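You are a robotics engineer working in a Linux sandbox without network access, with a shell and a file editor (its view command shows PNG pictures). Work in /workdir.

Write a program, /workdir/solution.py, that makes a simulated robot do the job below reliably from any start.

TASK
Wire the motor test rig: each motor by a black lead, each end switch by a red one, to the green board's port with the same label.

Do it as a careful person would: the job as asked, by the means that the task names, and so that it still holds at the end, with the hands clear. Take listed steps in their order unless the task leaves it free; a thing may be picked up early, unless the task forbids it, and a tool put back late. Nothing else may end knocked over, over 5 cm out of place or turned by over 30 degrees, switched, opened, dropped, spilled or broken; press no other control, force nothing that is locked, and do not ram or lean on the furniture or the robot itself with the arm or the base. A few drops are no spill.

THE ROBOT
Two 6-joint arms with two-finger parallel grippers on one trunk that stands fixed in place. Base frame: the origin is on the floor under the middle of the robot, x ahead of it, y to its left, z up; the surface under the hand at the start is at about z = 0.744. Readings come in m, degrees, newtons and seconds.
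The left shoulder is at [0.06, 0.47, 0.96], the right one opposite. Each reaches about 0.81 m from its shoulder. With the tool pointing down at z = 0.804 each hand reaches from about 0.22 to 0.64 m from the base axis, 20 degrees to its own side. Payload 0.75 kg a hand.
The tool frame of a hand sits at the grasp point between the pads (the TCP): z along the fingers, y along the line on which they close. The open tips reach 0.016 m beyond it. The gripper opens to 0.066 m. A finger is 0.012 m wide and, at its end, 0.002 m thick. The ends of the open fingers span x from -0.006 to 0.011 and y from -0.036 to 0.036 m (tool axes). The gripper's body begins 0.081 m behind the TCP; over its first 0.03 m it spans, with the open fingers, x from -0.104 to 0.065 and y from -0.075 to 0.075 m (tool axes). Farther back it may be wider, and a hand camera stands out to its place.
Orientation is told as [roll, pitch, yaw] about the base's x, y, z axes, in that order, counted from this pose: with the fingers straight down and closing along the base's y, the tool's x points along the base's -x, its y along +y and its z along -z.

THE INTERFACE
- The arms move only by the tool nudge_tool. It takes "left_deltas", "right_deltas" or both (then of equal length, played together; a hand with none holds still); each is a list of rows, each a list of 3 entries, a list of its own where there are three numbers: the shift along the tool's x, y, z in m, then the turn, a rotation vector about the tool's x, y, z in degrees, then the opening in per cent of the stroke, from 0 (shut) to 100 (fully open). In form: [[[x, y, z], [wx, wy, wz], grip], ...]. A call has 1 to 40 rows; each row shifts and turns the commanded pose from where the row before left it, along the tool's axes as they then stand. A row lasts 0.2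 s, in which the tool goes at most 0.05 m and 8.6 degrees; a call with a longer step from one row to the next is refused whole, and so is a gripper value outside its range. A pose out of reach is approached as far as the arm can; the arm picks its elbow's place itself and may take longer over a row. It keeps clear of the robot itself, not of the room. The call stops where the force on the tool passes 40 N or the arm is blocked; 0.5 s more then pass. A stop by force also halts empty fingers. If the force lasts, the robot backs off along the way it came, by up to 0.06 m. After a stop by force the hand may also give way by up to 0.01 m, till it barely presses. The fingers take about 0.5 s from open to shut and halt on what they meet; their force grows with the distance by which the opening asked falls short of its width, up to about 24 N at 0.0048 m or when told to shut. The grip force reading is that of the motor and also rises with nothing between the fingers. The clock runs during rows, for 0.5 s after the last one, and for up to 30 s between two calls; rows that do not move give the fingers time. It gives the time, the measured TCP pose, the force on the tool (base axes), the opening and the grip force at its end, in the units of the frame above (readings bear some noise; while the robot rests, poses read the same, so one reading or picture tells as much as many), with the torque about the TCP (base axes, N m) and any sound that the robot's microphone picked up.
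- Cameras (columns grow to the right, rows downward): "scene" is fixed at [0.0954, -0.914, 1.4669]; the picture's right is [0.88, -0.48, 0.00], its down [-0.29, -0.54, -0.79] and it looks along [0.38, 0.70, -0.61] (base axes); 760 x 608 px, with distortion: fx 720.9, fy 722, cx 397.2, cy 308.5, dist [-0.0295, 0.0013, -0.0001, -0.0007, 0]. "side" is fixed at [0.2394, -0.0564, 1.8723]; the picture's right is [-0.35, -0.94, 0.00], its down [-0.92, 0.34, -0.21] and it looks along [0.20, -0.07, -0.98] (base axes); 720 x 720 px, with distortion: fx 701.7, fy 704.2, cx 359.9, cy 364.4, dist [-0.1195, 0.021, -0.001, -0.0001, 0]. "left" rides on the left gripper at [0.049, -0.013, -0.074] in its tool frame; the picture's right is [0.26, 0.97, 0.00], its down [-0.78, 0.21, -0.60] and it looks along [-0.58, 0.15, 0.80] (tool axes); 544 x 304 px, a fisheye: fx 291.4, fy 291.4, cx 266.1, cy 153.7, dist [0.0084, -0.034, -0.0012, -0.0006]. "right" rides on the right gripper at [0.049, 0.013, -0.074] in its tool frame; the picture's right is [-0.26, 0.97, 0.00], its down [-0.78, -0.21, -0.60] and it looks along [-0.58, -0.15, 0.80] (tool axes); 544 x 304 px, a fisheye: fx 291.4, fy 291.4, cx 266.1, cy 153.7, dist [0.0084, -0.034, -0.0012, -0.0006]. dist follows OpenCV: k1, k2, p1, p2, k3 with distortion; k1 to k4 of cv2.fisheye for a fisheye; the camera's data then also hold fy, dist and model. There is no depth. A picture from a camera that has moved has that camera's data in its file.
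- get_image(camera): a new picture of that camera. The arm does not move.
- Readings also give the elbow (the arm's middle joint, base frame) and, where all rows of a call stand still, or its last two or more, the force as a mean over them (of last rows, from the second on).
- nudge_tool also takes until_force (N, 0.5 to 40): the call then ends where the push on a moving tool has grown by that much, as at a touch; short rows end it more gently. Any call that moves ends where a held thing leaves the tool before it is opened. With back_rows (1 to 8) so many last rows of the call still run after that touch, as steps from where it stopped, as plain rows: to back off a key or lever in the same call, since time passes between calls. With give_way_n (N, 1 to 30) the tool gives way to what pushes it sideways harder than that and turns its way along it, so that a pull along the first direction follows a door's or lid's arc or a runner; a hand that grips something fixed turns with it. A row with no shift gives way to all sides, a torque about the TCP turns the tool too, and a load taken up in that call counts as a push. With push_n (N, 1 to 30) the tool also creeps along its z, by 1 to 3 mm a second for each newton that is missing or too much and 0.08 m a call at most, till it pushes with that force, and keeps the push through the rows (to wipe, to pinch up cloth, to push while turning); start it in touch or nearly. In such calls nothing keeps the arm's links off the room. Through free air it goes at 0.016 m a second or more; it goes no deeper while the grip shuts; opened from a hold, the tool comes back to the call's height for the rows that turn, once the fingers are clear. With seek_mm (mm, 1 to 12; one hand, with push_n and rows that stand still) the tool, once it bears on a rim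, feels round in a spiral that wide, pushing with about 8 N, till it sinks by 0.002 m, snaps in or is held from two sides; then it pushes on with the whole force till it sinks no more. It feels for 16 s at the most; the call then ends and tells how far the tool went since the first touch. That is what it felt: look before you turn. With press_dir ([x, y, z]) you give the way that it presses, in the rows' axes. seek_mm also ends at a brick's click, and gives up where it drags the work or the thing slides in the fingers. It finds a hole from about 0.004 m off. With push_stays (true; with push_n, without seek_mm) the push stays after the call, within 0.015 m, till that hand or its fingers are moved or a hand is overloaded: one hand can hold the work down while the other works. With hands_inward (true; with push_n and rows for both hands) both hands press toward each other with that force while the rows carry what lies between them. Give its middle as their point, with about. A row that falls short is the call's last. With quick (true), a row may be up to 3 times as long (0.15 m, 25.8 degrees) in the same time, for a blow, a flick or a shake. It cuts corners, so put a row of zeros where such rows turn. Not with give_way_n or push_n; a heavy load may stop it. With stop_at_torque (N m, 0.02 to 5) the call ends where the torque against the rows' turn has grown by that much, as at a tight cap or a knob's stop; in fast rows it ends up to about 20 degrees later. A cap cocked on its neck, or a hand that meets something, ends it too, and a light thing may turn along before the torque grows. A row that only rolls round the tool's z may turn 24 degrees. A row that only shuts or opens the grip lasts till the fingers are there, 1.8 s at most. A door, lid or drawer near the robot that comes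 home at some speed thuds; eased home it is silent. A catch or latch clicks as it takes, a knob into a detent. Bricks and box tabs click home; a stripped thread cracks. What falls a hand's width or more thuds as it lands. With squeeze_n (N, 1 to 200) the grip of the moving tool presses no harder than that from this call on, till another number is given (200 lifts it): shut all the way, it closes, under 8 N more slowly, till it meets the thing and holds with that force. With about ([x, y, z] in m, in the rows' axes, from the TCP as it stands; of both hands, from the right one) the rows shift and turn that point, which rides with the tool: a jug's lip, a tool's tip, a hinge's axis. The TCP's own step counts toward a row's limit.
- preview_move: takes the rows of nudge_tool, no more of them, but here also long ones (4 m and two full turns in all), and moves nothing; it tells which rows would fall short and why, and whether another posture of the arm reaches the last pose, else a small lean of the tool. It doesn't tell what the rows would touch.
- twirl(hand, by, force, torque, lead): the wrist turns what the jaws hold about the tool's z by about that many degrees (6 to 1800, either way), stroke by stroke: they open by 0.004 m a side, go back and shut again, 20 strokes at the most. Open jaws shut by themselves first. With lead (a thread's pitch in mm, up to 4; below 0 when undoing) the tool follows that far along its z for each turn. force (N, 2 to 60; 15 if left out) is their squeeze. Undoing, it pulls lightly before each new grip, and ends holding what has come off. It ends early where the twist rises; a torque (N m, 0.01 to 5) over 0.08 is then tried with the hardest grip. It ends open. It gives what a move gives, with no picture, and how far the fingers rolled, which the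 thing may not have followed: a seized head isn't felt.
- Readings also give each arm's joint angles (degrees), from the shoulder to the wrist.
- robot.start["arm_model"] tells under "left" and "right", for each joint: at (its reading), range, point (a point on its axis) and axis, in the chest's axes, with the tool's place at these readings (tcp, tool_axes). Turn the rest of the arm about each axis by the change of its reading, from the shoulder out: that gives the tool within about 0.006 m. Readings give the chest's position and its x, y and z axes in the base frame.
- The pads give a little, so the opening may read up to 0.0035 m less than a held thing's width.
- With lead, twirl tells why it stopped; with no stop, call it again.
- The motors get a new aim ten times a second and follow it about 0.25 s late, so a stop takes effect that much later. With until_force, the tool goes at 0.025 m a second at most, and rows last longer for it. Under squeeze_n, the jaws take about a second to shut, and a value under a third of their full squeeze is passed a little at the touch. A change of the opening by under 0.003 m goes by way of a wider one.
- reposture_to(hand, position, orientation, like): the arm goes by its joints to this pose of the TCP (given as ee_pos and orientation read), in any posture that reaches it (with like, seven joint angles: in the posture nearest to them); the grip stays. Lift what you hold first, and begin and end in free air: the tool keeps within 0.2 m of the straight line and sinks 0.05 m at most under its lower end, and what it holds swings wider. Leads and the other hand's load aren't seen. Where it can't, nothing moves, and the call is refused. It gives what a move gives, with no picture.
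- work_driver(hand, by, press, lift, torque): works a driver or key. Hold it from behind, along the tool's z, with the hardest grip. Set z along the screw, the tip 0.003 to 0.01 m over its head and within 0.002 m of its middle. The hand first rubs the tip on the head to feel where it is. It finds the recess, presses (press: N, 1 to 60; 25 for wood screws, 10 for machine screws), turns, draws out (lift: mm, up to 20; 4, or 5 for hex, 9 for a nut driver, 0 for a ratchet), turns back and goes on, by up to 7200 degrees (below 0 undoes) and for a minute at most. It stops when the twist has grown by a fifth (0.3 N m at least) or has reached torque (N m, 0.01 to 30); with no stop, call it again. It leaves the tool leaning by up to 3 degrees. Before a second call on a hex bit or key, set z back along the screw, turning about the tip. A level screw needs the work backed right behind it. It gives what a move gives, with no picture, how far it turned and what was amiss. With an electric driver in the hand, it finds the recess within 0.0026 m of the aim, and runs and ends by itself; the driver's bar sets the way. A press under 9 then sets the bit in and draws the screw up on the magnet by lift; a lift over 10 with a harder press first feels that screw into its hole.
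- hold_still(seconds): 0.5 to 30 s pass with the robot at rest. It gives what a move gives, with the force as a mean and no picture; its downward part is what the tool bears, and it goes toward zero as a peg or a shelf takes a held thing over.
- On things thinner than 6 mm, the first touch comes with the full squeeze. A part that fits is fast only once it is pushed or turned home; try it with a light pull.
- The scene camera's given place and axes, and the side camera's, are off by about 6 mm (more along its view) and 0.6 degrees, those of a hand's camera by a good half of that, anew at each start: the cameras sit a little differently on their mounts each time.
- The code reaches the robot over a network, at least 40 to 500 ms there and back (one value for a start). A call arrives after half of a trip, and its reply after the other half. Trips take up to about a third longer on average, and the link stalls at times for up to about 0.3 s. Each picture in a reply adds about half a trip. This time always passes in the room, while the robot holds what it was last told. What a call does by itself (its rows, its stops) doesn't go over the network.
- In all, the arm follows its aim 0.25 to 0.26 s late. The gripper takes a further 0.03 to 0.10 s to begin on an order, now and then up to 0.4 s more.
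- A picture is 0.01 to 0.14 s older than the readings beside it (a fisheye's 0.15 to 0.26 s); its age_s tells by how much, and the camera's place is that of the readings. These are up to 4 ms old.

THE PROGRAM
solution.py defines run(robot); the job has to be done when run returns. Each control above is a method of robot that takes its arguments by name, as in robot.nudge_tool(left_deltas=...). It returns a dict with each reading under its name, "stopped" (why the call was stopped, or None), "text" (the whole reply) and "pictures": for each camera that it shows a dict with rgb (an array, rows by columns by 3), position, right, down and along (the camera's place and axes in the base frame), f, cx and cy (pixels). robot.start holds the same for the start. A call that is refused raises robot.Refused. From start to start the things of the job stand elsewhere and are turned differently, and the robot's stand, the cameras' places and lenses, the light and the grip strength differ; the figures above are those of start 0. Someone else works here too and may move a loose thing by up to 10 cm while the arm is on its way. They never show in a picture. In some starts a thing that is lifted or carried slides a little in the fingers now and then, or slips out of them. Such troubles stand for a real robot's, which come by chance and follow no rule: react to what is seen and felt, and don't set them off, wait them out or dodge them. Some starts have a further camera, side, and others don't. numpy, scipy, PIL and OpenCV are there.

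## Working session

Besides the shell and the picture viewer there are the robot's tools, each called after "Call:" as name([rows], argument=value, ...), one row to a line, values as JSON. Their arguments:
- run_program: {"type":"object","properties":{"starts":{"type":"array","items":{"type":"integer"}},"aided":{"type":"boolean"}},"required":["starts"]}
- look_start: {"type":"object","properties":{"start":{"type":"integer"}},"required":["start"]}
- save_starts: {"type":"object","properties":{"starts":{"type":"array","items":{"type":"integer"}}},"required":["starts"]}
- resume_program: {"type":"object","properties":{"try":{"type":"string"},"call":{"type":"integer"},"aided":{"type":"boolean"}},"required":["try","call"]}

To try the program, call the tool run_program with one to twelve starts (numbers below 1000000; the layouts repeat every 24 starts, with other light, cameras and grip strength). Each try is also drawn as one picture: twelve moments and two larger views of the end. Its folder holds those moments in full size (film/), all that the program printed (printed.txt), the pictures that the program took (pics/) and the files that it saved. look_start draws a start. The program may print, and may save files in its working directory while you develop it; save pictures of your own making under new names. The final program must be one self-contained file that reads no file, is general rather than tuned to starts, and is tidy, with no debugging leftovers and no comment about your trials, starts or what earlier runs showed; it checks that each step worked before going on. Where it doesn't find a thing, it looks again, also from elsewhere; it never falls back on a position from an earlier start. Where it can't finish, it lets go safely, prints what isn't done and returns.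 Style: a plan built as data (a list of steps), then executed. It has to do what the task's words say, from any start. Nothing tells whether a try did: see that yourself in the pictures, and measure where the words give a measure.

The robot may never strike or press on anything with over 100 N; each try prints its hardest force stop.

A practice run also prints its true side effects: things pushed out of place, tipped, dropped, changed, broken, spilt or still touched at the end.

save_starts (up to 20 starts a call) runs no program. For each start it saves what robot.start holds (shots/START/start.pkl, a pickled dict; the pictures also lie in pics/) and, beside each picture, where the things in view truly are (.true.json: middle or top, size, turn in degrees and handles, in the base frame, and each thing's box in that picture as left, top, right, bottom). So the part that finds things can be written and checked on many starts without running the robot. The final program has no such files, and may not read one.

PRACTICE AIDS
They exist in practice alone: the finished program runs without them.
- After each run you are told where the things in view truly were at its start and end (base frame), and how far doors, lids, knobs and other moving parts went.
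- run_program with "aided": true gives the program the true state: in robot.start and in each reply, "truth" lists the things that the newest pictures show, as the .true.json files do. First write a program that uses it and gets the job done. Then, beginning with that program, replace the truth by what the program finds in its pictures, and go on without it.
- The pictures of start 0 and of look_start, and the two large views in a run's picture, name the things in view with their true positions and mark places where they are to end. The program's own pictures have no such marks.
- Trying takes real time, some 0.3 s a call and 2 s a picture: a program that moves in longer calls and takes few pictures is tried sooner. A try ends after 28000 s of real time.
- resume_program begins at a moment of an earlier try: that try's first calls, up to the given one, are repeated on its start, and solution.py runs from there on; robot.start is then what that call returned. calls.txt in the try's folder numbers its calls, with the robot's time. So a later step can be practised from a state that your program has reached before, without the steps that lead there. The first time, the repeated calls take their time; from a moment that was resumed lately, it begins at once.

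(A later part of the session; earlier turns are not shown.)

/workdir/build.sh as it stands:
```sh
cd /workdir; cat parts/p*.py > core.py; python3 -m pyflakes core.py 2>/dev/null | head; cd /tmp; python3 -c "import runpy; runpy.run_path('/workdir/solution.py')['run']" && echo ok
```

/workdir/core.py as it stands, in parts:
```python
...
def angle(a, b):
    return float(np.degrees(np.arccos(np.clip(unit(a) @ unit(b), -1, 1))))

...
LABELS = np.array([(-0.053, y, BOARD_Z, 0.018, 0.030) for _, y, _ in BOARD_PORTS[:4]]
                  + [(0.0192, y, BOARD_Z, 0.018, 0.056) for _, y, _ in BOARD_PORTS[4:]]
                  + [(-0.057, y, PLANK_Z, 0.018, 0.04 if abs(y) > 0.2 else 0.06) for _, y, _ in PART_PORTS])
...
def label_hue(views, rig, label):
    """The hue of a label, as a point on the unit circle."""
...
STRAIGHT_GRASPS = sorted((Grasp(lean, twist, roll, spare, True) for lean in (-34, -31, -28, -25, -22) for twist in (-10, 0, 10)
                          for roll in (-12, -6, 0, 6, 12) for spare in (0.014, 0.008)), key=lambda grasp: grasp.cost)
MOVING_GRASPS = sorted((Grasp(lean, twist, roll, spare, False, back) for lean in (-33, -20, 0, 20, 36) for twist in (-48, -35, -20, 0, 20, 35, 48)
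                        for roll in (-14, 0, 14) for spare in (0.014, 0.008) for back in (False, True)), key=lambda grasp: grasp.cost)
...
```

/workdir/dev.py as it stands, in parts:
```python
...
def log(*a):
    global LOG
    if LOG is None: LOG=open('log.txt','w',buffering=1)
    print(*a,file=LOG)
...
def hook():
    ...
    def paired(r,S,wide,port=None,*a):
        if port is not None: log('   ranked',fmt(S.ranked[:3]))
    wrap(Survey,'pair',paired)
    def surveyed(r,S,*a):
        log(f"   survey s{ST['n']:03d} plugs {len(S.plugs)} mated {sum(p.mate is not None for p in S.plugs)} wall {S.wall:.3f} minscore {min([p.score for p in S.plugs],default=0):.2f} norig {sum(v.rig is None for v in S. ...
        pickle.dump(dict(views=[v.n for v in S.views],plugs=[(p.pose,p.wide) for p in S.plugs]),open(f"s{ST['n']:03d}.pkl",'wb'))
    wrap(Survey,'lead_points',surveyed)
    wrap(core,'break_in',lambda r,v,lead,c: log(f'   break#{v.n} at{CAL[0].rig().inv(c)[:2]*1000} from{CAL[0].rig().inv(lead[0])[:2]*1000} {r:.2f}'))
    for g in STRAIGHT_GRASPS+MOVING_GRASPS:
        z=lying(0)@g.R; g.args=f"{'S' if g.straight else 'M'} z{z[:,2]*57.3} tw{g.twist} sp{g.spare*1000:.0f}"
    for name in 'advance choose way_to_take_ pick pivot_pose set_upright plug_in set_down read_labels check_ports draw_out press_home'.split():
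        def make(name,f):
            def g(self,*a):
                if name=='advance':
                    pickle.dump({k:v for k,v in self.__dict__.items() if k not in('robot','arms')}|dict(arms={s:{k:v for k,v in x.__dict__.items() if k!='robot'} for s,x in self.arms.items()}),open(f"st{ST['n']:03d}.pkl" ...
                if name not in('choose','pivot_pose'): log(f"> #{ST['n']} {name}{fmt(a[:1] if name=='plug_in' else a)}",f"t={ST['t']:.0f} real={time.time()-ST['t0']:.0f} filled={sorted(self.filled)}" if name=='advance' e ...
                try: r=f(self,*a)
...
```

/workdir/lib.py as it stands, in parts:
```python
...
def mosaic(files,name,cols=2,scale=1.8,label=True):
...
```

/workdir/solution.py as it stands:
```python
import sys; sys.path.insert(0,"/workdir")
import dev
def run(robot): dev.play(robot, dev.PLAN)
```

```bash
cd /workdir; python3 - <<'E'
import re
s=open('dev.py').read()
s=s.replace("    for g in STRAIGHT_GRASPS+MOVING_GRASPS:","""    ml=core.match_labels
    def labels(views,rig):
        r=ml(views,rig); log('   hues',len(views),np.array([np.degrees(np.angle(label_hue(views,rig,l))) for l in LABELS]),r)
        return r or (len(views)>3 and [(10,5),(11,4),(6,0),(7,2),(8,1),(9,3)])
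    core.match_labels=labels
    for g in STRAIGHT_GRASPS+MOVING_GRASPS:""")
open('dev.py','w').write(s)
E
sh build.sh
```

```text
ok
```

Call:
run_program(starts=[0,1,2,3,4,5])

```text
start 0: the program ran to its end; ended at 1804 s after 868 calls; force stops 0; side effects: none; picture: runs/020_start0/film.png
truly, at the start (base frame, m): motor lead middle [0.453, 0.029, 0.744]; motor plug middle [0.409, 0.202, 0.746], turned 13.0 degrees; motor plug middle [0.492, -0.145, 0.745], turned 10.0 degrees; motor lead middle [0.462, -0.369, 0.743]; motor plug middle [0.451, -0.191, 0.745], turned 3.0 degrees; motor plug middle [0.473, -0.547, 0.745], turned 3.0 degrees; motor lead middle [0.59, -0.06, 0.743]; motor plug middle [0.584, 0.118, 0.745], turned 2.0 degrees; motor plug middle [0.597, -0.239, 0.745], turned 2.0 degrees; motor lead middle [0.541, -0.415, 0.744]; motor plug middle [0.535, -0.236, 0.746], turned 2.0 degrees; motor plug middle [0.542, -0.593, 0.745], turned 1.0 degrees; switch lead middle [0.441, 0.094, 0.743]; switch plug middle [0.45, 0.256, 0.745], turned -1.0 degrees; switch plug middle [0.441, -0.068, 0.745], turned 3.0 degrees; switch lead middle [0.548, -0.298, 0.743]
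truly, at the end (base frame, m): motor lead middle [0.201, 0.026, 0.742]; motor plug middle [0.23, 0.172, 0.748], turned 123.0 degrees; motor plug middle [0.274, -0.124, 0.768], turned -126.0 degrees; motor lead middle [0.284, -0.28, 0.805]; motor plug middle [0.295, -0.16, 0.774], turned 90.0 degrees; motor plug middle [0.306, -0.395, 0.809], turned -89.0 degrees; motor lead middle [0.314, -0.075, 0.858]; motor plug middle [0.306, 0.035, 0.809], turned 90.0 degrees; motor plug middle [0.295, -0.199, 0.775], turned -90.0 degrees; motor lead middle [0.307, -0.328, 0.805]; motor plug middle [0.306, -0.464, 0.809], turned 90.0 degrees; motor plug middle [0.295, -0.24, 0.775], turned -88.0 degrees; switch lead middle [0.339, -0.155, 0.79]; switch plug middle [0.366, -0.23, 0.775], turned 89.0 degrees; switch plug middle [0.3, -0.038, 0.773], turned -91.0 degrees; switch lead middle [0.34, -0.207, 0.789]
filled 12 t=1803 real=2858 cpu=206

start 1: the program ran to its end; ended at 1584 s after 757 calls; force stops 0; side effects: motor lead0 a on the floor; motor lead0 b on the floor; picture: runs/020_start1/film.png
truly, at the start (base frame, m): motor lead middle [0.512, -0.136, 0.744]; motor plug middle [0.538, 0.04, 0.745], turned -3.0 degrees; motor plug middle [0.469, -0.309, 0.745], turned -18.0 degrees; motor lead middle [0.561, -0.432, 0.743]; motor plug middle [0.596, -0.261, 0.745], turned -23.0 degrees; motor plug middle [0.564, -0.61, 0.745], turned 6.0 degrees; motor lead middle [0.595, -0.001, 0.743]; motor plug middle [0.66, 0.166, 0.745], turned -22.0 degrees; motor plug middle [0.534, -0.169, 0.745], turned -19.0 degrees; motor lead middle [0.615, -0.495, 0.743]; motor plug middle [0.637, -0.317, 0.745], turned -7.0 degrees; motor plug middle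 [0.594, -0.672, 0.745], turned -7.0 degrees; switch lead middle [0.532, -0.096, 0.743]; switch plug middle [0.58, 0.057, 0.745], turned -10.0 degrees; switch plug middle [0.47, -0.247, 0.745], turned -18.0 degrees; switch lead middle [0.586, -0.339, 0.743]
truly, at the end (base frame, m): motor lead middle [0.181, -0.584, 0.003]; motor plug middle [0.048, -0.651, 0.006], turned -100.0 degrees; motor plug middle [0.248, -0.43, 0.007], turned 4.0 degrees; motor lead middle [0.28, -0.273, 0.812]; motor plug middle [0.345, -0.21, 0.774], turned 92.0 degrees; motor plug middle [0.311, -0.385, 0.755], turned -132.0 degrees; motor lead middle [0.545, 0.124, 0.743]; motor plug middle [0.686, 0.204, 0.745], turned -85.0 degrees; motor plug middle [0.498, -0.026, 0.745], turned 6.0 degrees; motor lead middle [0.371, -0.397, 0.861]; motor plug middle [0.346, -0.29, 0.774], turned 91.0 degrees; motor plug middle [0.356, -0.515, 0.809], turned -90.0 degrees; switch lead middle [0.406, -0.171, 0.832]; switch plug middle [0.35, -0.088, 0.773], turned 90.0 degrees; switch plug middle [0.416, -0.28, 0.774], turned -90.0 degrees; switch lead middle [0.419, -0.29, 0.809]
call last):
  File "/workdir/dev.py", line 131, in play
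    for name,*args in plan: getattr(job,name)(*args)
                            ~~~~~~~~~~~~~~~~~^^^^^^^
  File "/workdir/core.py", line 1442, in wire_lead
    raise Trouble("too many goes have failed")
core.Trouble: too many goes have failed

filled 10 t=1584 real=2579 cpu=224

start 2: the program ran to its end; ended at 1663 s after 700 calls; force stops 0; side effects: none; picture: runs/020_start2/film.png
truly, at the start (base frame, m): motor lead middle [0.427, 0.117, 0.743]; motor plug middle [0.376, 0.288, 0.745], turned 17.0 degrees; motor plug middle [0.478, -0.054, 0.746], turned 17.0 degrees; motor lead middle [0.446, -0.337, 0.744]; motor plug middle [0.44, -0.158, 0.745], turned 2.0 degrees; motor plug middle [0.451, -0.515, 0.745], turned 2.0 degrees; motor lead middle [0.562, 0.117, 0.743]; motor plug middle [0.553, 0.295, 0.745], turned 3.0 degrees; motor plug middle [0.57, -0.062, 0.745], turned 3.0 degrees; motor lead middle [0.511, -0.401, 0.743]; motor plug middle [0.568, -0.232, 0.745], turned -19.0 degrees; motor plug middle [0.455, -0.57, 0.745], turned -19.0 degrees; switch lead middle [0.463, 0.049, 0.743]; switch plug middle [0.473, 0.212, 0.745], turned -3.0 degrees; switch plug middle [0.453, -0.114, 0.745], turned -3.0 degrees; switch lead middle [0.428, -0.403, 0.743]
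truly, at the end (base frame, m): motor lead middle [0.42, 0.158, 0.745]; motor plug middle [0.489, 0.001, 0.749], turned -130.0 degrees; motor plug middle [0.37, 0.323, 0.75], turned -160.0 degrees; motor lead middle [0.295, -0.236, 0.809]; motor plug middle [0.295, -0.11, 0.774], turned 90.0 degrees; motor plug middle [0.307, -0.344, 0.81], turned -89.0 degrees; motor lead middle [0.328, -0.032, 0.851]; motor plug middle [0.306, 0.085, 0.809], turned 90.0 degrees; motor plug middle [0.295, -0.15, 0.774], turned -91.0 degrees; motor lead middle [0.305, -0.305, 0.82]; motor plug middle [0.295, -0.189, 0.775], turned 90.0 degrees; motor plug middle [0.306, -0.415, 0.809], turned -90.0 degrees; switch lead middle [0.356, -0.072, 0.835]; switch plug middle [0.3, 0.012, 0.773], turned 90.0 degrees; switch plug middle [0.367, -0.18, 0.775], turned -90.0 degrees; switch lead middle [0.338, -0.151, 0.794]
filled 12 t=1662 real=2537 cpu=175

start 3: the program ran to its end; ended at 1503 s after 717 calls; force stops 0; side effects: motor lead2 a is still touched; picture: runs/020_start3/film.png
truly, at the start (base frame, m): motor lead middle [0.547, 0.121, 0.743]; motor plug middle [0.614, 0.285, 0.745], turned -20.0 degrees; motor plug middle [0.503, -0.048, 0.745], turned -3.0 degrees; motor lead middle [0.46, -0.194, 0.743]; motor plug middle [0.415, -0.021, 0.745], turned 13.0 degrees; motor plug middle [0.508, -0.366, 0.745], turned 15.0 degrees; motor lead middle [0.542, 0.144, 0.744]; motor plug middle [0.536, 0.322, 0.745], turned -8.0 degrees; motor plug middle [0.582, -0.028, 0.745], turned 16.0 degrees; motor lead middle [0.559, -0.234, 0.743]; motor plug middle [0.538, -0.056, 0.745], turned 7.0 degrees; motor plug middle [0.58, -0.411, 0.745], turned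 7.0 degrees; switch lead middle [0.439, 0.176, 0.743]; switch plug middle [0.42, 0.338, 0.745], turned 7.0 degrees; switch plug middle [0.458, 0.014, 0.745], turned 7.0 degrees; switch lead middle [0.442, -0.319, 0.743]
truly, at the end (base frame, m): motor lead middle [0.41, 0.088, 0.806]; motor plug middle [0.493, -0.041, 0.747], turned -163.0 degrees; motor plug middle [0.306, 0.135, 0.809], turned -91.0 degrees; motor lead middle [0.459, -0.194, 0.743]; motor plug middle [0.415, -0.021, 0.745], turned 13.0 degrees; motor plug middle [0.508, -0.366, 0.745], turned 15.0 degrees; motor lead middle [0.496, 0.052, 0.776]; motor plug middle [0.458, 0.008, 0.888], turned -128.0 degrees; motor plug middle [0.52, 0.204, 0.75], turned 91.0 degrees; motor lead middle [0.281, -0.097, 0.785]; motor plug middle [0.3, -0.238, 0.773], turned 90.0 degrees; motor plug middle [0.295, -0.059, 0.774], turned -90.0 degrees; switch lead middle [0.343, -0.101, 0.782]; switch plug middle [0.366, -0.13, 0.774], turned 90.0 degrees; switch plug middle [0.307, 0.028, 0.758], turned -96.0 degrees; switch lead middle [0.341, -0.079, 0.794]
call last):
  File "/workdir/dev.py", line 131, in play
    for name,*args in plan: getattr(job,name)(*args)
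                            ~~~~~~~~~~~~~~~~~^^^^^^^
  File "/workdir/core.py", line 1442, in wire_lead
    raise Trouble("too many goes have failed")
core.Trouble: too many goes have failed

filled 9 t=1503 real=2307 cpu=197

start 4: the program ran to its end; ended at 1519 s after 681 calls; force stops 0; side effects: none; picture: runs/020_start4/film.png
truly, at the start (base frame, m): motor lead middle [0.455, 0.307, 0.744]; motor plug middle [0.493, 0.481, 0.745], turned -12.0 degrees; motor plug middle [0.418, 0.132, 0.745], turned -12.0 degrees; motor lead middle [0.459, -0.189, 0.743]; motor plug middle [0.436, -0.012, 0.745], turned 7.0 degrees; motor plug middle [0.481, -0.366, 0.745], turned 7.0 degrees; motor lead middle [0.509, 0.205, 0.743]; motor plug middle [0.498, 0.384, 0.745], turned 1.0 degrees; motor plug middle [0.532, 0.029, 0.745], turned 9.0 degrees; motor lead middle [0.577, -0.222, 0.743]; motor plug middle [0.55, -0.045, 0.745], turned 9.0 degrees; motor plug middle [0.604, -0.398, 0.745], turned 9.0 degrees; switch lead middle [0.46, 0.284, 0.743]; switch plug middle [0.437, 0.445, 0.745], turned 8.0 degrees; switch plug middle [0.479, 0.121, 0.745], turned 8.0 degrees; switch lead middle [0.442, -0.245, 0.743]
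truly, at the end (base frame, m): motor lead middle [0.299, 0.164, 0.804]; motor plug middle [0.295, 0.08, 0.775], turned 91.0 degrees; motor plug middle [0.306, 0.304, 0.809], turned -91.0 degrees; motor lead middle [0.454, -0.192, 0.743]; motor plug middle [0.436, -0.015, 0.745], turned 2.0 degrees; motor plug middle [0.482, -0.368, 0.745], turned 8.0 degrees; motor lead middle [0.283, 0.145, 0.773]; motor plug middle [0.328, 0.272, 0.761], turned 106.0 degrees; motor plug middle [0.295, 0.003, 0.776], turned -91.0 degrees; motor lead middle [0.302, -0.123, 0.806]; motor plug middle [0.306, -0.264, 0.81], turned 91.0 degrees; motor plug middle [0.296, -0.04, 0.775], turned -90.0 degrees; switch lead middle [0.341, 0.038, 0.79]; switch plug middle [0.366, -0.03, 0.775], turned 90.0 degrees; switch plug middle [0.3, 0.161, 0.773], turned -91.0 degrees; switch lead middle [0.398, -0.147, 0.781]
call last):
  File "/workdir/dev.py", line 131, in play
    for name,*args in plan: getattr(job,name)(*args)
                            ~~~~~~~~~~~~~~~~~^^^^^^^
  File "/workdir/core.py", line 1442, in wire_lead
    raise Trouble("too many goes have failed")
core.Trouble: too many goes have failed

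filled 9 t=1518 real=2184 cpu=187

start 5: the program ran to its end; ended at 1453 s after 729 calls; force stops 0; side effects: none; picture: runs/020_start5/film.png
truly, at the start (base frame, m): motor lead middle [0.538, -0.05, 0.743]; motor plug middle [0.558, 0.128, 0.745], turned -6.0 degrees; motor plug middle [0.519, -0.227, 0.745], turned -6.0 degrees; motor lead middle [0.519, -0.334, 0.743]; motor plug middle [0.465, -0.164, 0.745], turned 16.0 degrees; motor plug middle [0.572, -0.504, 0.745], turned 18.0 degrees; motor lead middle [0.566, 0.046, 0.743]; motor plug middle [0.565, 0.225, 0.745], turned 0.0 degrees; motor plug middle [0.567, -0.132, 0.745], turned 0.0 degrees; motor lead middle [0.598, -0.421, 0.743]; motor plug middle [0.61, -0.243, 0.745], turned -4.0 degrees; motor plug middle [0.585, -0.599, 0.745], turned -4.0 degrees; switch lead middle [0.525, 0.015, 0.743]; switch plug middle [0.521, 0.179, 0.745], turned 1.0 degrees; switch plug middle [0.527, -0.148, 0.748], turned -4.0 degrees; switch lead middle [0.495, -0.399, 0.744]
truly, at the end (base frame, m): motor lead middle [0.365, -0.13, 0.859]; motor plug middle [0.356, -0.015, 0.809], turned 90.0 degrees; motor plug middle [0.345, -0.25, 0.774], turned -90.0 degrees; motor lead middle [0.339, -0.328, 0.854]; motor plug middle [0.345, -0.21, 0.774], turned 90.0 degrees; motor plug middle [0.356, -0.445, 0.809], turned -90.0 degrees; motor lead middle [0.351, -0.072, 0.854]; motor plug middle [0.356, 0.055, 0.809], turned 90.0 degrees; motor plug middle [0.345, -0.17, 0.775], turned -89.0 degrees; motor lead middle [0.311, -0.315, 0.768]; motor plug middle [0.356, -0.419, 0.758], turned 180.0 degrees; motor plug middle [0.345, -0.29, 0.774], turned -90.0 degrees; switch lead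 middle [0.401, -0.166, 0.806]; switch plug middle [0.35, -0.088, 0.773], turned 90.0 degrees; switch plug middle [0.416, -0.28, 0.774], turned 90.0 degrees; switch lead middle [0.348, -0.258, 0.809]
filled 12 t=1453 real=2204 cpu=188
```

```bash
cd /workdir; grep -v '^    #' runs/020_start0/log.txt | cut -c1-200 | grep -v 'held#\|rest#\|break#' | head -150
```

```text
> #17 read_labels() 
   hues 2 [   5.2  127.3 -142.1   44.     5.6    0.     5.  -140.5  124.3   42.9  125.4    5.8] None
   hues 6 [   5.4  127.1 -142.    44.4    5.8  126.9    5.1 -140.4  125.4   43.2  125.5    6. ] [(10, 5), (11, 4), (6, 0), (7, 2), (8, 1), (9, 3)]
   links [(10, 5), (11, 4), (6, 0), (7, 2), (8, 1), (9, 3)]
> #30 advance() t=78 real=89 filled=[]
   survey s047 plugs 12 mated 12 wall 0.320 minscore 0.82 norig 0
< choose (B[ 147.9 -363.8    5.3]h-87,8)
> #55 pick(B[ 147.9 -363.8    5.3]h-87,8) 
   grasp right GS z[ 26.9  -0.  -50.6] tw0 sp14 op 0.016
> #66 set_upright(8) 
< pivot_pose (16,-0.22)
> #78 plug_in(8) 
  ! #86 nudge_tool heard=snap stopped=row 5 (right hand): sankhe measured one [-0.0001, 0.0006, -0.0044]
> #88 advance() t=202 real=271 filled=[8]
   ranked ((8.13,B[113.5  16.5   5.4]h90),(-22.7,B[210.7 -60.4   5.9]h94),(-22.7,B[ 217.  -409.1    5.8]h-90))
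   survey s106 plugs 11 mated 10 wall 0.320 minscore 0.84 norig 0
> #106 pick(B[113.5  16.5   5.4]h90,1) 
   grasp right GS z[ 26.9  -0.  -50.6] tw0 sp14 op 0.0157
> #115 set_upright(1) 
< pivot_pose (20,-0.01)
> #125 plug_in(1) 
  ! #133 nudge_tool heard=snap stopped=row 5 (right hand): sankhe measured one [-0.0001, 0.0005, -0.0042]
> #135 advance() t=296 real=421 filled=[1, 8]
   survey s153 plugs 10 mated 10 wall 0.320 minscore 0.83 norig 0
< choose (B[ 84.7 378.3   5.3]h103,6)
> #160 pick(B[ 84.7 378.3   5.3]h103,6) 
   grasp left GS z[ 26.9  -0.  -50.6] tw0 sp14 op 0.016
> #170 set_upright(6) 
< pivot_pose (20,0.29)
> #181 plug_in(6) 
  ! #202 nudge_tool heard=snap stopped=row 5 (left hand): sankhe measured one [-0.0005, 0.001, -0.0043]
> #204 advance() t=452 real=654 filled=[1, 6, 8]
   ranked ((8.09,B[150.9  59.9   5.3]h-76),(-22.9,B[259.3 293.8   5.7]h93))
   survey s222 plugs 9 mated 8 wall 0.320 minscore 0.84 norig 0
> #222 pick(B[150.9  59.9   5.3]h-76,0) 
   grasp right GS z[ 26.9  -0.  -50.6] tw0 sp14 op 0.0166
> #232 set_upright(0) 
< pivot_pose (20,0.08)
> #246 set_upright(0) 
< pivot_pose (20,0.08)
> #259 plug_in(0) 
  ! #269 nudge_tool heard=snap stopped=row 5 (right hand): sankhe measured one [-0.0002, -0.0002, -0.0045]
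> #271 advance() t=574 real=853 filled=[0, 1, 6, 8]
   survey s289 plugs 8 mated 8 wall 0.320 minscore 0.82 norig 0
< choose (r[115.7 115.9   5.4]h-87,10)
> #294 pick(r[115.7 115.9   5.4]h-87,10) 
   grasp left GS z[ 26.9  -0.  -50.6] tw0 sp14 op 0.012
> #304 set_upright(10) 
< pivot_pose (20,0.15)
> #316 plug_in(10) 
  ! #336 nudge_tool heard=snap stopped=row 5 (left hand): sankhe measured one [-0.0037, 0.0044, -0.0069]
> #338 advance() t=729 real=1111 filled=[0, 1, 6, 8, 10]
  ! #340 nudge_tool heard=pop, pop stopped=None
   ranked ((9.41,r[114.7 344.8   5.8]h91),(-23,r[279.9  31.6   5.5]h71))
   survey s356 plugs 8 mated 6 wall 0.320 minscore 0.65 norig 0
> #356 pick(r[114.7 344.8   5.8]h91,5) 
   grasp left GM z[  0.    0.  -57.3] tw0 sp14 op 0.0122
> #365 set_down(5) 
> #370 advance() t=793 real=1193 filled=[0, 1, 6, 8, 10]
   ranked ((0.237,r[130.3 228.2   5.3]h103),(-22.4,r[279.3  31.5   5.9]h70))
   survey s387 plugs 7 mated 6 wall 0.320 minscore 0.83 norig 0
> #387 pick(r[130.3 228.2   5.3]h103,5) 
   grasp right GS z[ 26.9  -5.3 -50.3] tw0 sp14 op 0.012
> #395 set_upright(5) 
< pivot_pose (20,-0.02)
> #407 plug_in(5) 
  ! #415 nudge_tool heard=snap stopped=row 5 (right hand): sankhe measured one [-0.0021, -0.0033, -0.0068]
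> #417 advance() t=893 real=1368 filled=[0, 1, 5, 6, 8, 10]
   survey s435 plugs 6 mated 6 wall 0.320 minscore 0.82 norig 0
< choose (B[210.5 -60.3   6. ]h94,9)
> #440 pick(B[210.5 -60.3   6. ]h94,9) 
   grasp right GS z[ 26.9  -0.  -50.6] tw0 sp14 op 0.0162
> #448 set_upright(9) 
< pivot_pose (20,-0.17)
> #460 set_upright(9) 
< pivot_pose (20,-0.17)
> #471 plug_in(9) 
  ! #481 nudge_tool heard=snap stopped=row 5 (right hand): sankhe measured one [-0.0026, 0.0034, -0.0065]
> #483 advance() t=1026 real=1586 filled=[0, 1, 5, 6, 8, 9, 10]
   ranked ((9.04,B[ 251.8 -407.1    6. ]h-30))
   survey s501 plugs 5 mated 4 wall 0.320 minscore 0.82 norig 0
> #501 pick(B[ 251.8 -407.1    6. ]h-30,3) 
   grasp right GS z[ 26.9  -0.  -50.6] tw0 sp14 op 0.0159
> #510 set_upright(3) 
< pivot_pose (20,-0.09)
> #522 plug_in(3) 
  ! #530 nudge_tool heard=None stopped=row 5 (right hand): sankhe measured one [-0.0036, -0.0035, -0.0062]
< #552 plug_in TROUBLE the held plug isn't made out
> #552 set_down(3) 
< #556 advance TROUBLE the held plug isn't made out
Another go is needed: the held plug isn't made out
> #556 advance() t=1192 real=1924 filled=[0, 1, 5, 6, 8, 9, 10]
   ranked ((7.31,B[ 126.1 -361.6    5.4]h-165))
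   survey s573 plugs 6 mated 4 wall 0.320 minscore 0.64 norig 0
> #573 pick(B[ 126.1 -361.6    5.4]h-165,3) 
   grasp right GS z[ 24.2  -0.  -51.9] tw0 sp14 op 0.0163
> #583 set_upright(3) 
< pivot_pose (20,-0.09)
> #596 plug_in(3) 
  ! #606 nudge_tool heard=snap stopped=row 5 (right hand): sankhe measured one [-0.002, -0.0016, -0.0067]
> #608 advance() t=1293 real=2088 filled=[0, 1, 3, 5, 6, 8, 9, 10]
   survey s626 plugs 4 mated 4 wall 0.320 minscore 0.82 norig 0
< choose (r[ 162.8 -265.5    6.2]h-109,11)
> #630 pick(r[ 162.8 -265.5    6.2]h-109,11) 
   grasp right GS z[ 26.9  -0.  -50.6] tw0 sp14 op 0.0122
> #638 set_upright(11) 
< pivot_pose (20,-0.15)
> #650 plug_in(11) 
  ! #659 nudge_tool heard=snap stopped=row 5 (right hand): sankhe measured one [-0.0013, -0.0003, -0.0068]
> #661 advance() t=1397 real=2238 filled=[0, 1, 3, 5, 6, 8, 9, 10, 11]
   ranked ((9.8,r[227.1 -25.1   5.8]h18))
   survey s679 plugs 3 mated 2 wall 0.320 minscore 0.85 norig 1
> #679 pick(r[227.1 -25.1   5.8]h18,4) 
   grasp right GS z[ 26.9  -0.  -50.6] tw0 sp14 op 0.012
> #690 set_upright(4) 
< pivot_pose (20,0.02)
> #703 set_upright(4) 
< pivot_pose (20,0.02)
> #717 plug_in(4) 
  ! #735 nudge_tool heard=snap stopped=row 5 (right hand): sankhe measured one [-0.0025, -0.0019, -0.0066]
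> #737 advance() t=1554 real=2501 filled=[0, 1, 3, 4, 5, 6, 8, 9, 10, 11]
   survey s755 plugs 2 mated 2 wall 0.320 minscore 0.85 norig 1
< choose (B[271.8 -54.8   5.9]h-85,2)
> #755 pick(B[271.8 -54.8   5.9]h-85,2) 
   grasp right GS z[ 26.5  15.1 -48.5] tw10 sp8 op 0.0164
> #765 set_upright(2) 
< pivot_pose (20,-0.02)
> #778 plug_in(2) 
  ! #797 nudge_tool heard=snap stopped=row 5 (right hand): sankhe measured one [0.0004, 0.0002, -0.0042]
> #799 advance() t=1676 real=2695 filled=[0, 1, 2, 3, 4, 5, 6, 8, 9, 10, 11]
   ranked ((6.94,B[206.7 168.7   5.3]h49))
   survey s817 plugs 1 mated 0 wall 0.320 minscore 0.89 norig 1
> #817 pick(B[206.7 168.7   5.3]h49,7) 
   grasp right GS z[ 26.9  -0.  -50.6] tw0 sp14 op 0.0163
> #826 set_upright(7) 
< pivot_pose (20,0.18)
> #838 plug_in(7) 
  ! #848 nudge_tool heard=snap stopped=row 5 (right hand): sankhe measured one [-0.0001, 0.0006, -0.0049]
> #850 check_ports() 
```

View /workdir/runs/020_start0/film.png

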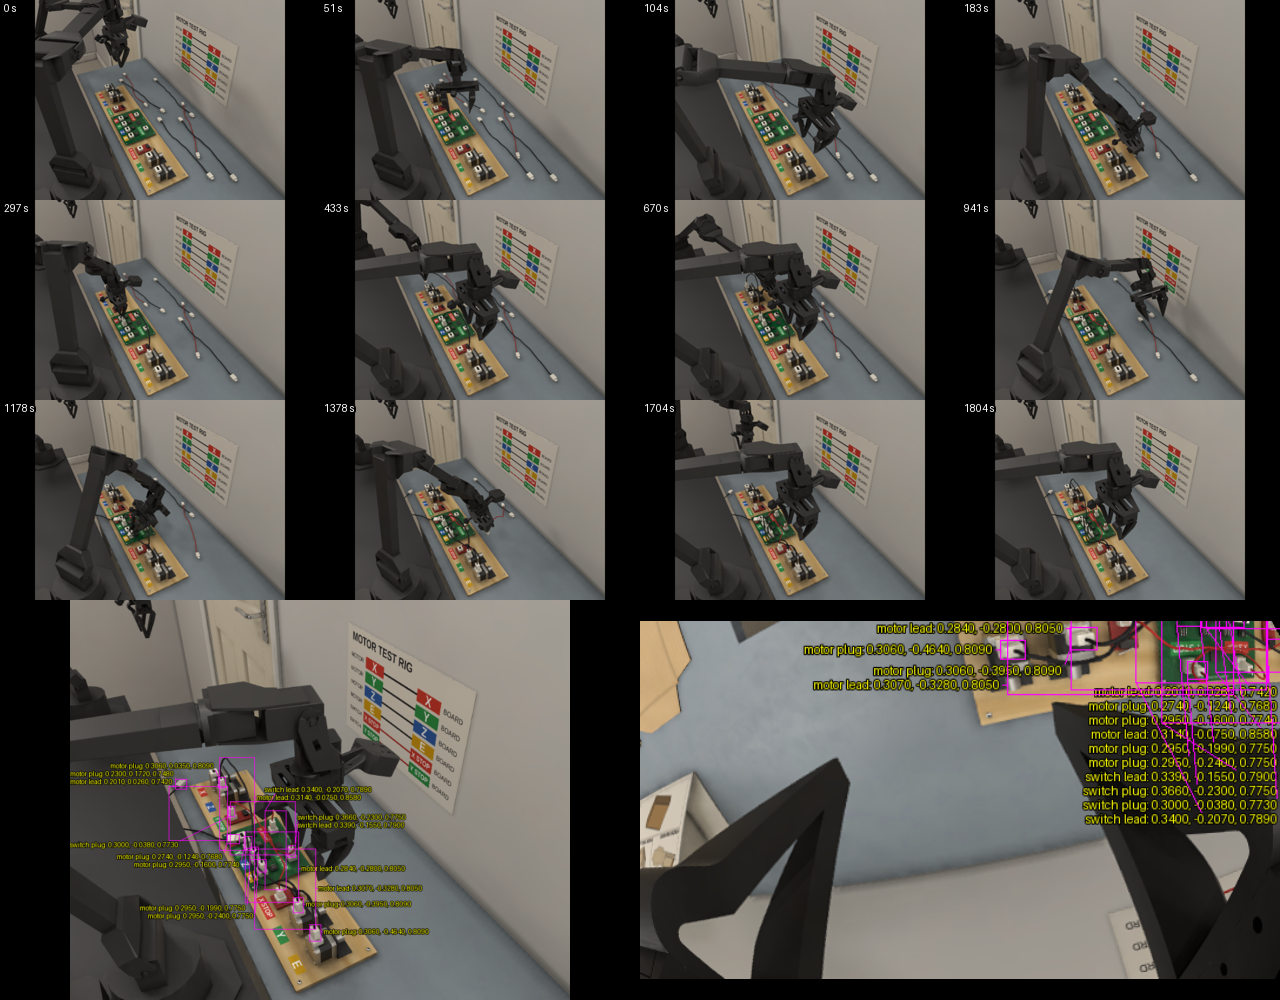

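```bash
cd /workdir; for s in 1 2 3 4 5; do echo == $s; grep -v '^    #' runs/020_start$s/log.txt | grep 'pop\|TROUBLE\|plug_in(\|set_down\|heard=None\|thud' | grep -v 'advance TROUBLE' | cut -c1-110 | sed 's/nudge_tool//; s/stopped=row 5 (.* hand): sankhe measured one//' | tr '\n' ';' | sed 's/;> /\n/g'; echo; done
```

```text
== 1
> #71 plug_in(11) 
#122 plug_in(4) 
#173 plug_in(8) 
#220 plug_in(1) ;  ! #222  heard=pop stopped=None
#272 plug_in(9) 
#322 plug_in(3) 
#377 plug_in(2) 
#430 plug_in(7) 
#480 plug_in(5) 
#529 plug_in(10) ;  ! #531  heard=pop stopped=None;< #567 plug_in TROUBLE the plug doesn't snap into the port
#567 set_down(10) ;  ! #573  heard=pop stopped=None
#611 plug_in(10) ;  ! #647  heard=thud, thud stopped=None
#661 set_down(6) ;< #693 pick TROUBLE the fingers hold no plug;< #723 pick TROUBLE the fingers hold no plug
#750 set_down(6) ;
== 2
> #61 plug_in(9) 
#110 plug_in(3) 
#168 plug_in(8) 
#219 plug_in(1) 
#272 plug_in(11) 
#322 plug_in(4) 
#386 plug_in(6) 
#451 plug_in(0) 
#505 plug_in(10) ;  ! #507  heard=pop stopped=None;  ! #519  heard=pop stopped=None
#553 plug_in(5) 
#606 plug_in(7) 
#670 plug_in(2) ;
== 3
> #69 plug_in(10) 
#106 set_down(5) 
#151 plug_in(5) ;  ! #156  heard=pop stopped=None
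#215 plug_in(11) 
#266 plug_in(4) ;  ! #276  heard=pop stopped=None
#318 plug_in(6) 
#371 plug_in(0) ;  ! #379  heard=None  [-0.0313, -0.0051, -0.0171];< #410 plug_in TROUBLE the plug doesn't snap into the port
#410 set_down(0) ;< #441 pick TROUBLE the fingers hold no plug
#441 set_down(0) 
#486 plug_in(0) 
#539 plug_in(8) 
#590 plug_in(1) ;  ! #592  heard=pop stopped=None
#643 plug_in(7) ;  ! #645  heard=pop stopped=None;  ! #659  heard=pop stopped=None
#681 set_down(2) 
#711 set_down(2) ;
== 4
> #63 plug_in(7) 
#105 set_down(2) 
#150 plug_in(2) 
#193 set_down(6) 
#238 plug_in(10) ;  ! #240  heard=pop stopped=None
#300 plug_in(5) 
#352 plug_in(6) 
#401 plug_in(0) 
#455 plug_in(9) 
#507 plug_in(3) 
#570 plug_in(11) 
#608 set_down(4) 
#641 set_down(4) 
#674 set_down(4) ;
== 5
> #69 plug_in(11) 
#116 plug_in(4) 
#169 plug_in(9) 
#217 plug_in(3) ;  ! #219  heard=pop stopped=None
#266 plug_in(8) 
#313 plug_in(1) 
#368 plug_in(6) 
#405 set_down(0) 
#450 plug_in(0) 
#490 set_down(10) 
#536 plug_in(10) 
#600 plug_in(5) 
#649 plug_in(2) 
#699 plug_in(7) ;
```

```bash
cd /workdir; awk '/^> #316 plug_in/,/#343/' runs/020_start0/log.txt | cut -c1-200
```

```text
> #316 plug_in(10) 
    #317 rep l 0  [0.4015, -0.0261, 0.8116] [3.6, -18.9, -4.1] F [-0.2, 0.1, 0.7] op 0.0122 q [-19.0, 69.5, 63.4] t 675.8
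    #318 nud l 12  [0.2815, -0.0374, 0.8332] [0.9, -7.9, -4.0] F [0.3, -0.4, 0.8] op 0.0122 q [-8.0, 69.9, 67.8] t 678.9
    #319 look l 207 0.65 s1 [-0.5  0.2 -0.3] pinch [-46.6 140.6  74.3]
   held#319 b4 pinch[  2.4 -12. ] sc 0.49  (guess b8 [  1.9 -12.1])
   held#319 b-9 pinch[  4.2 -12.3] sc 0.57  (guess b8 [  1.9 -12.1])
    #320 nud l 6  [0.2846, -0.0366, 0.8127] [0.6, 8.9, -4.2] F [-2.1, 5.6, -0.1] op 0.0122 q [7.4, 81.1, 57.7] t 681.5
    #321 nud l 3  [0.3045, -0.0353, 0.8081] [0.9, 9.0, -3.8] F [-2.4, 5.0, 0.8] op 0.0122 q [7.2, 84.0, 56.6] t 682.7
    #322 look l 181 0.69 s0 [-0.4  0.   0.1] pinch [-28.1 142.8  50.9]
    #323 nud l 2  [0.3052, -0.0363, 0.8064] [0.8, 8.9, -3.8] F [-2.4, 5.4, 1.7] op 0.0122 q [7.2, 83.7, 56.6] t 684.2
    #324 nud l 2  [0.3022, -0.0344, 0.8027] [1.1, 9.6, -3.9] F [2.8, -6.3, -1.2] op 0.0122 q [7.6, 83.4, 56.3] t 685.3
    #325 nud l 2  [0.305, -0.0342, 0.8048] [1.2, 8.8, -3.7] F [-0.7, 0.0, -2.1] op 0.0122 q [7.0, 83.4, 56.6] t 686.3
    #326 nud l 5 {'push_n': 14, 'seek_mm': 4} [0.3111, -0.0356, 0.7977] [-0.8, 6.9, -3.1] F [3.7, 0.7, 11.6] op 0.0122 q [6.5, 78.2, 56.7] t 705.0
    #327 nud l 5  [0.3071, -0.0338, 0.8003] [0.2, 7.5, -3.3] F [6.0, -8.1, -4.1] op 0.0121 q [6.4, 79.9, 57.0] t 706.7
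    #328 rep l 0  [0.3069, -0.0346, 0.8002] [0.1, 7.4, -3.3] F [1.2, -2.2, 2.1] op 0.012 q [6.4, 79.7, 57.0] t 707.6
    #329 look l 176 0.74 s0 [-0.4 -0.1  0. ] pinch [-25.1 143.3  42.9]
   held#329 b0 pinch[  2.5 -11.1] sc 0.70  (guess b-9 [  4.2 -12.3])
    #330 nud l 4  [0.279, -0.0363, 0.805] [0.2, -0.1, -4.6] F [3.2, -5.4, -1.3] op 0.012 q [-0.2, 70.7, 62.2] t 709.5
    #331 nud l 3  [0.2992, -0.0347, 0.8085] [0.5, -0.5, -4.5] F [-2.7, 3.6, 1.0] op 0.012 q [-0.7, 72.8, 60.6] t 710.7
    #332 nud l 3  [0.3144, -0.0355, 0.8052] [0.6, -0.4, -3.9] F [-4.2, 5.3, -0.1] op 0.012 q [-0.6, 74.6, 59.7] t 712.0
    #333 look l 178 0.73 s0 [-0.5  0.   0.2] pinch [-15.5 142.5  47. ]
    #334 nud l 3  [0.3031, -0.0371, 0.8057] [0.2, -0.2, -3.6] F [3.0, -6.1, -0.9] op 0.012 q [-0.2, 73.2, 60.9] t 713.7
    #335 nud l 2  [0.3037, -0.0362, 0.8063] [0.4, -0.4, -3.8] F [2.0, -5.3, -0.7] op 0.012 q [-0.5, 73.3, 60.8] t 714.8
  ! #336 nudge_tool heard=snap stopped=row 5 (left hand): sankhe measured one [-0.0037, 0.0044, -0.0069]
    #336 nud l 5 {'push_n': 14, 'seek_mm': 4} [0.3022, -0.035, 0.7957] [-1.6, -2.0, -4.2] F [-0.3, -0.9, 2.7] op 0.012 q [-1.0, 67.0, 60.8] t 725.4
    #337 nud l 3 {'squeeze_n': 200} [0.3023, -0.0353, 0.7957] [-1.7, -2.0, -4.2] F [0.9, -1.5, 0.1] op 0.0228 q [-1.0, 66.9, 60.8] t 726.7
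    #338 nud l 6  [0.2991, -0.0276, 0.8323] [-0.3, -1.3, -4.1] F [0.2, 1.1, -1.7] op 0.0232 q [-1.0, 72.3, 60.8] t 728.6
> #338 advance() t=729 real=1111 filled=[0, 1, 6, 8, 10]
    #339 rep l 0  [0.2991, -0.0286, 0.8319] [-0.6, -1.4, -4.1] F [0.4, -1.8, 1.2] op 0.0232 q [-0.9, 72.0, 60.8] t 729.5
  ! #340 nudge_tool heard=pop, pop stopped=None
    #340 nud l 11  [0.3257, 0.0258, 0.9668] [2.1, 11.1, -3.0] F [0.3, -1.9, 0.2] op 0.0659 q [7.8, 102.4, 54.1] t 732.4
    #341 look l 328 0.82 s0 [ 0.2 -0.  -0.1] pinch [ -7.9 204.1 210. ]
    #342 nud l 9  [0.3257, 0.1595, 0.9757] [1.0, 10.9, -3.4] F [3.6, -3.6, 0.6] op 0.0659 q [6.7, 87.6, 41.8] t 735.3
    #343 look l 181 0.79 s0 [0.1 0.1 0.1] pinch [ -7.5 337.1 219.1]
```

```bash
cd /workdir; python3 -c "
from lib import *
d='runs/020_start0/'
mosaic([d+f'p{n:03d}.png' for n in (319,329,333,341)],'m',2,1.6)"; ls runs/020_start0 | grep -v '^p[0-9]\|^d[0-9]' | tr '\n' ' '; ls runs/020_start0/film
```

```text
calls.txt end_scene.jpg end_side.jpg film film.png log.txt pics printed.txt s047.jpg s047.pkl s106.jpg s106.pkl s153.jpg s153.pkl s222.jpg s222.pkl s289.jpg s289.pkl s356.jpg s356.pkl s387.jpg s387.pkl s435.jpg s435.pkl s501.jpg s501.pkl s573.jpg s573.pkl s626.jpg s626.pkl s679.jpg s679.pkl s755.jpg s755.pkl s817.jpg s817.pkl solution.py st030.pkl st088.pkl st135.pkl st204.pkl st271.pkl st338.pkl st370.pkl st417.pkl st483.pkl st556.pkl st608.pkl st661.pkl st737.pkl st799.pkl 00_0s.png
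01_51s.png
02_104s.png
03_183s.png
04_297s.png
05_433s.png
06_670s.png
07_941s.png
08_1178s.png
09_1378s.png
10_1704s.png
11_1804s.png
```

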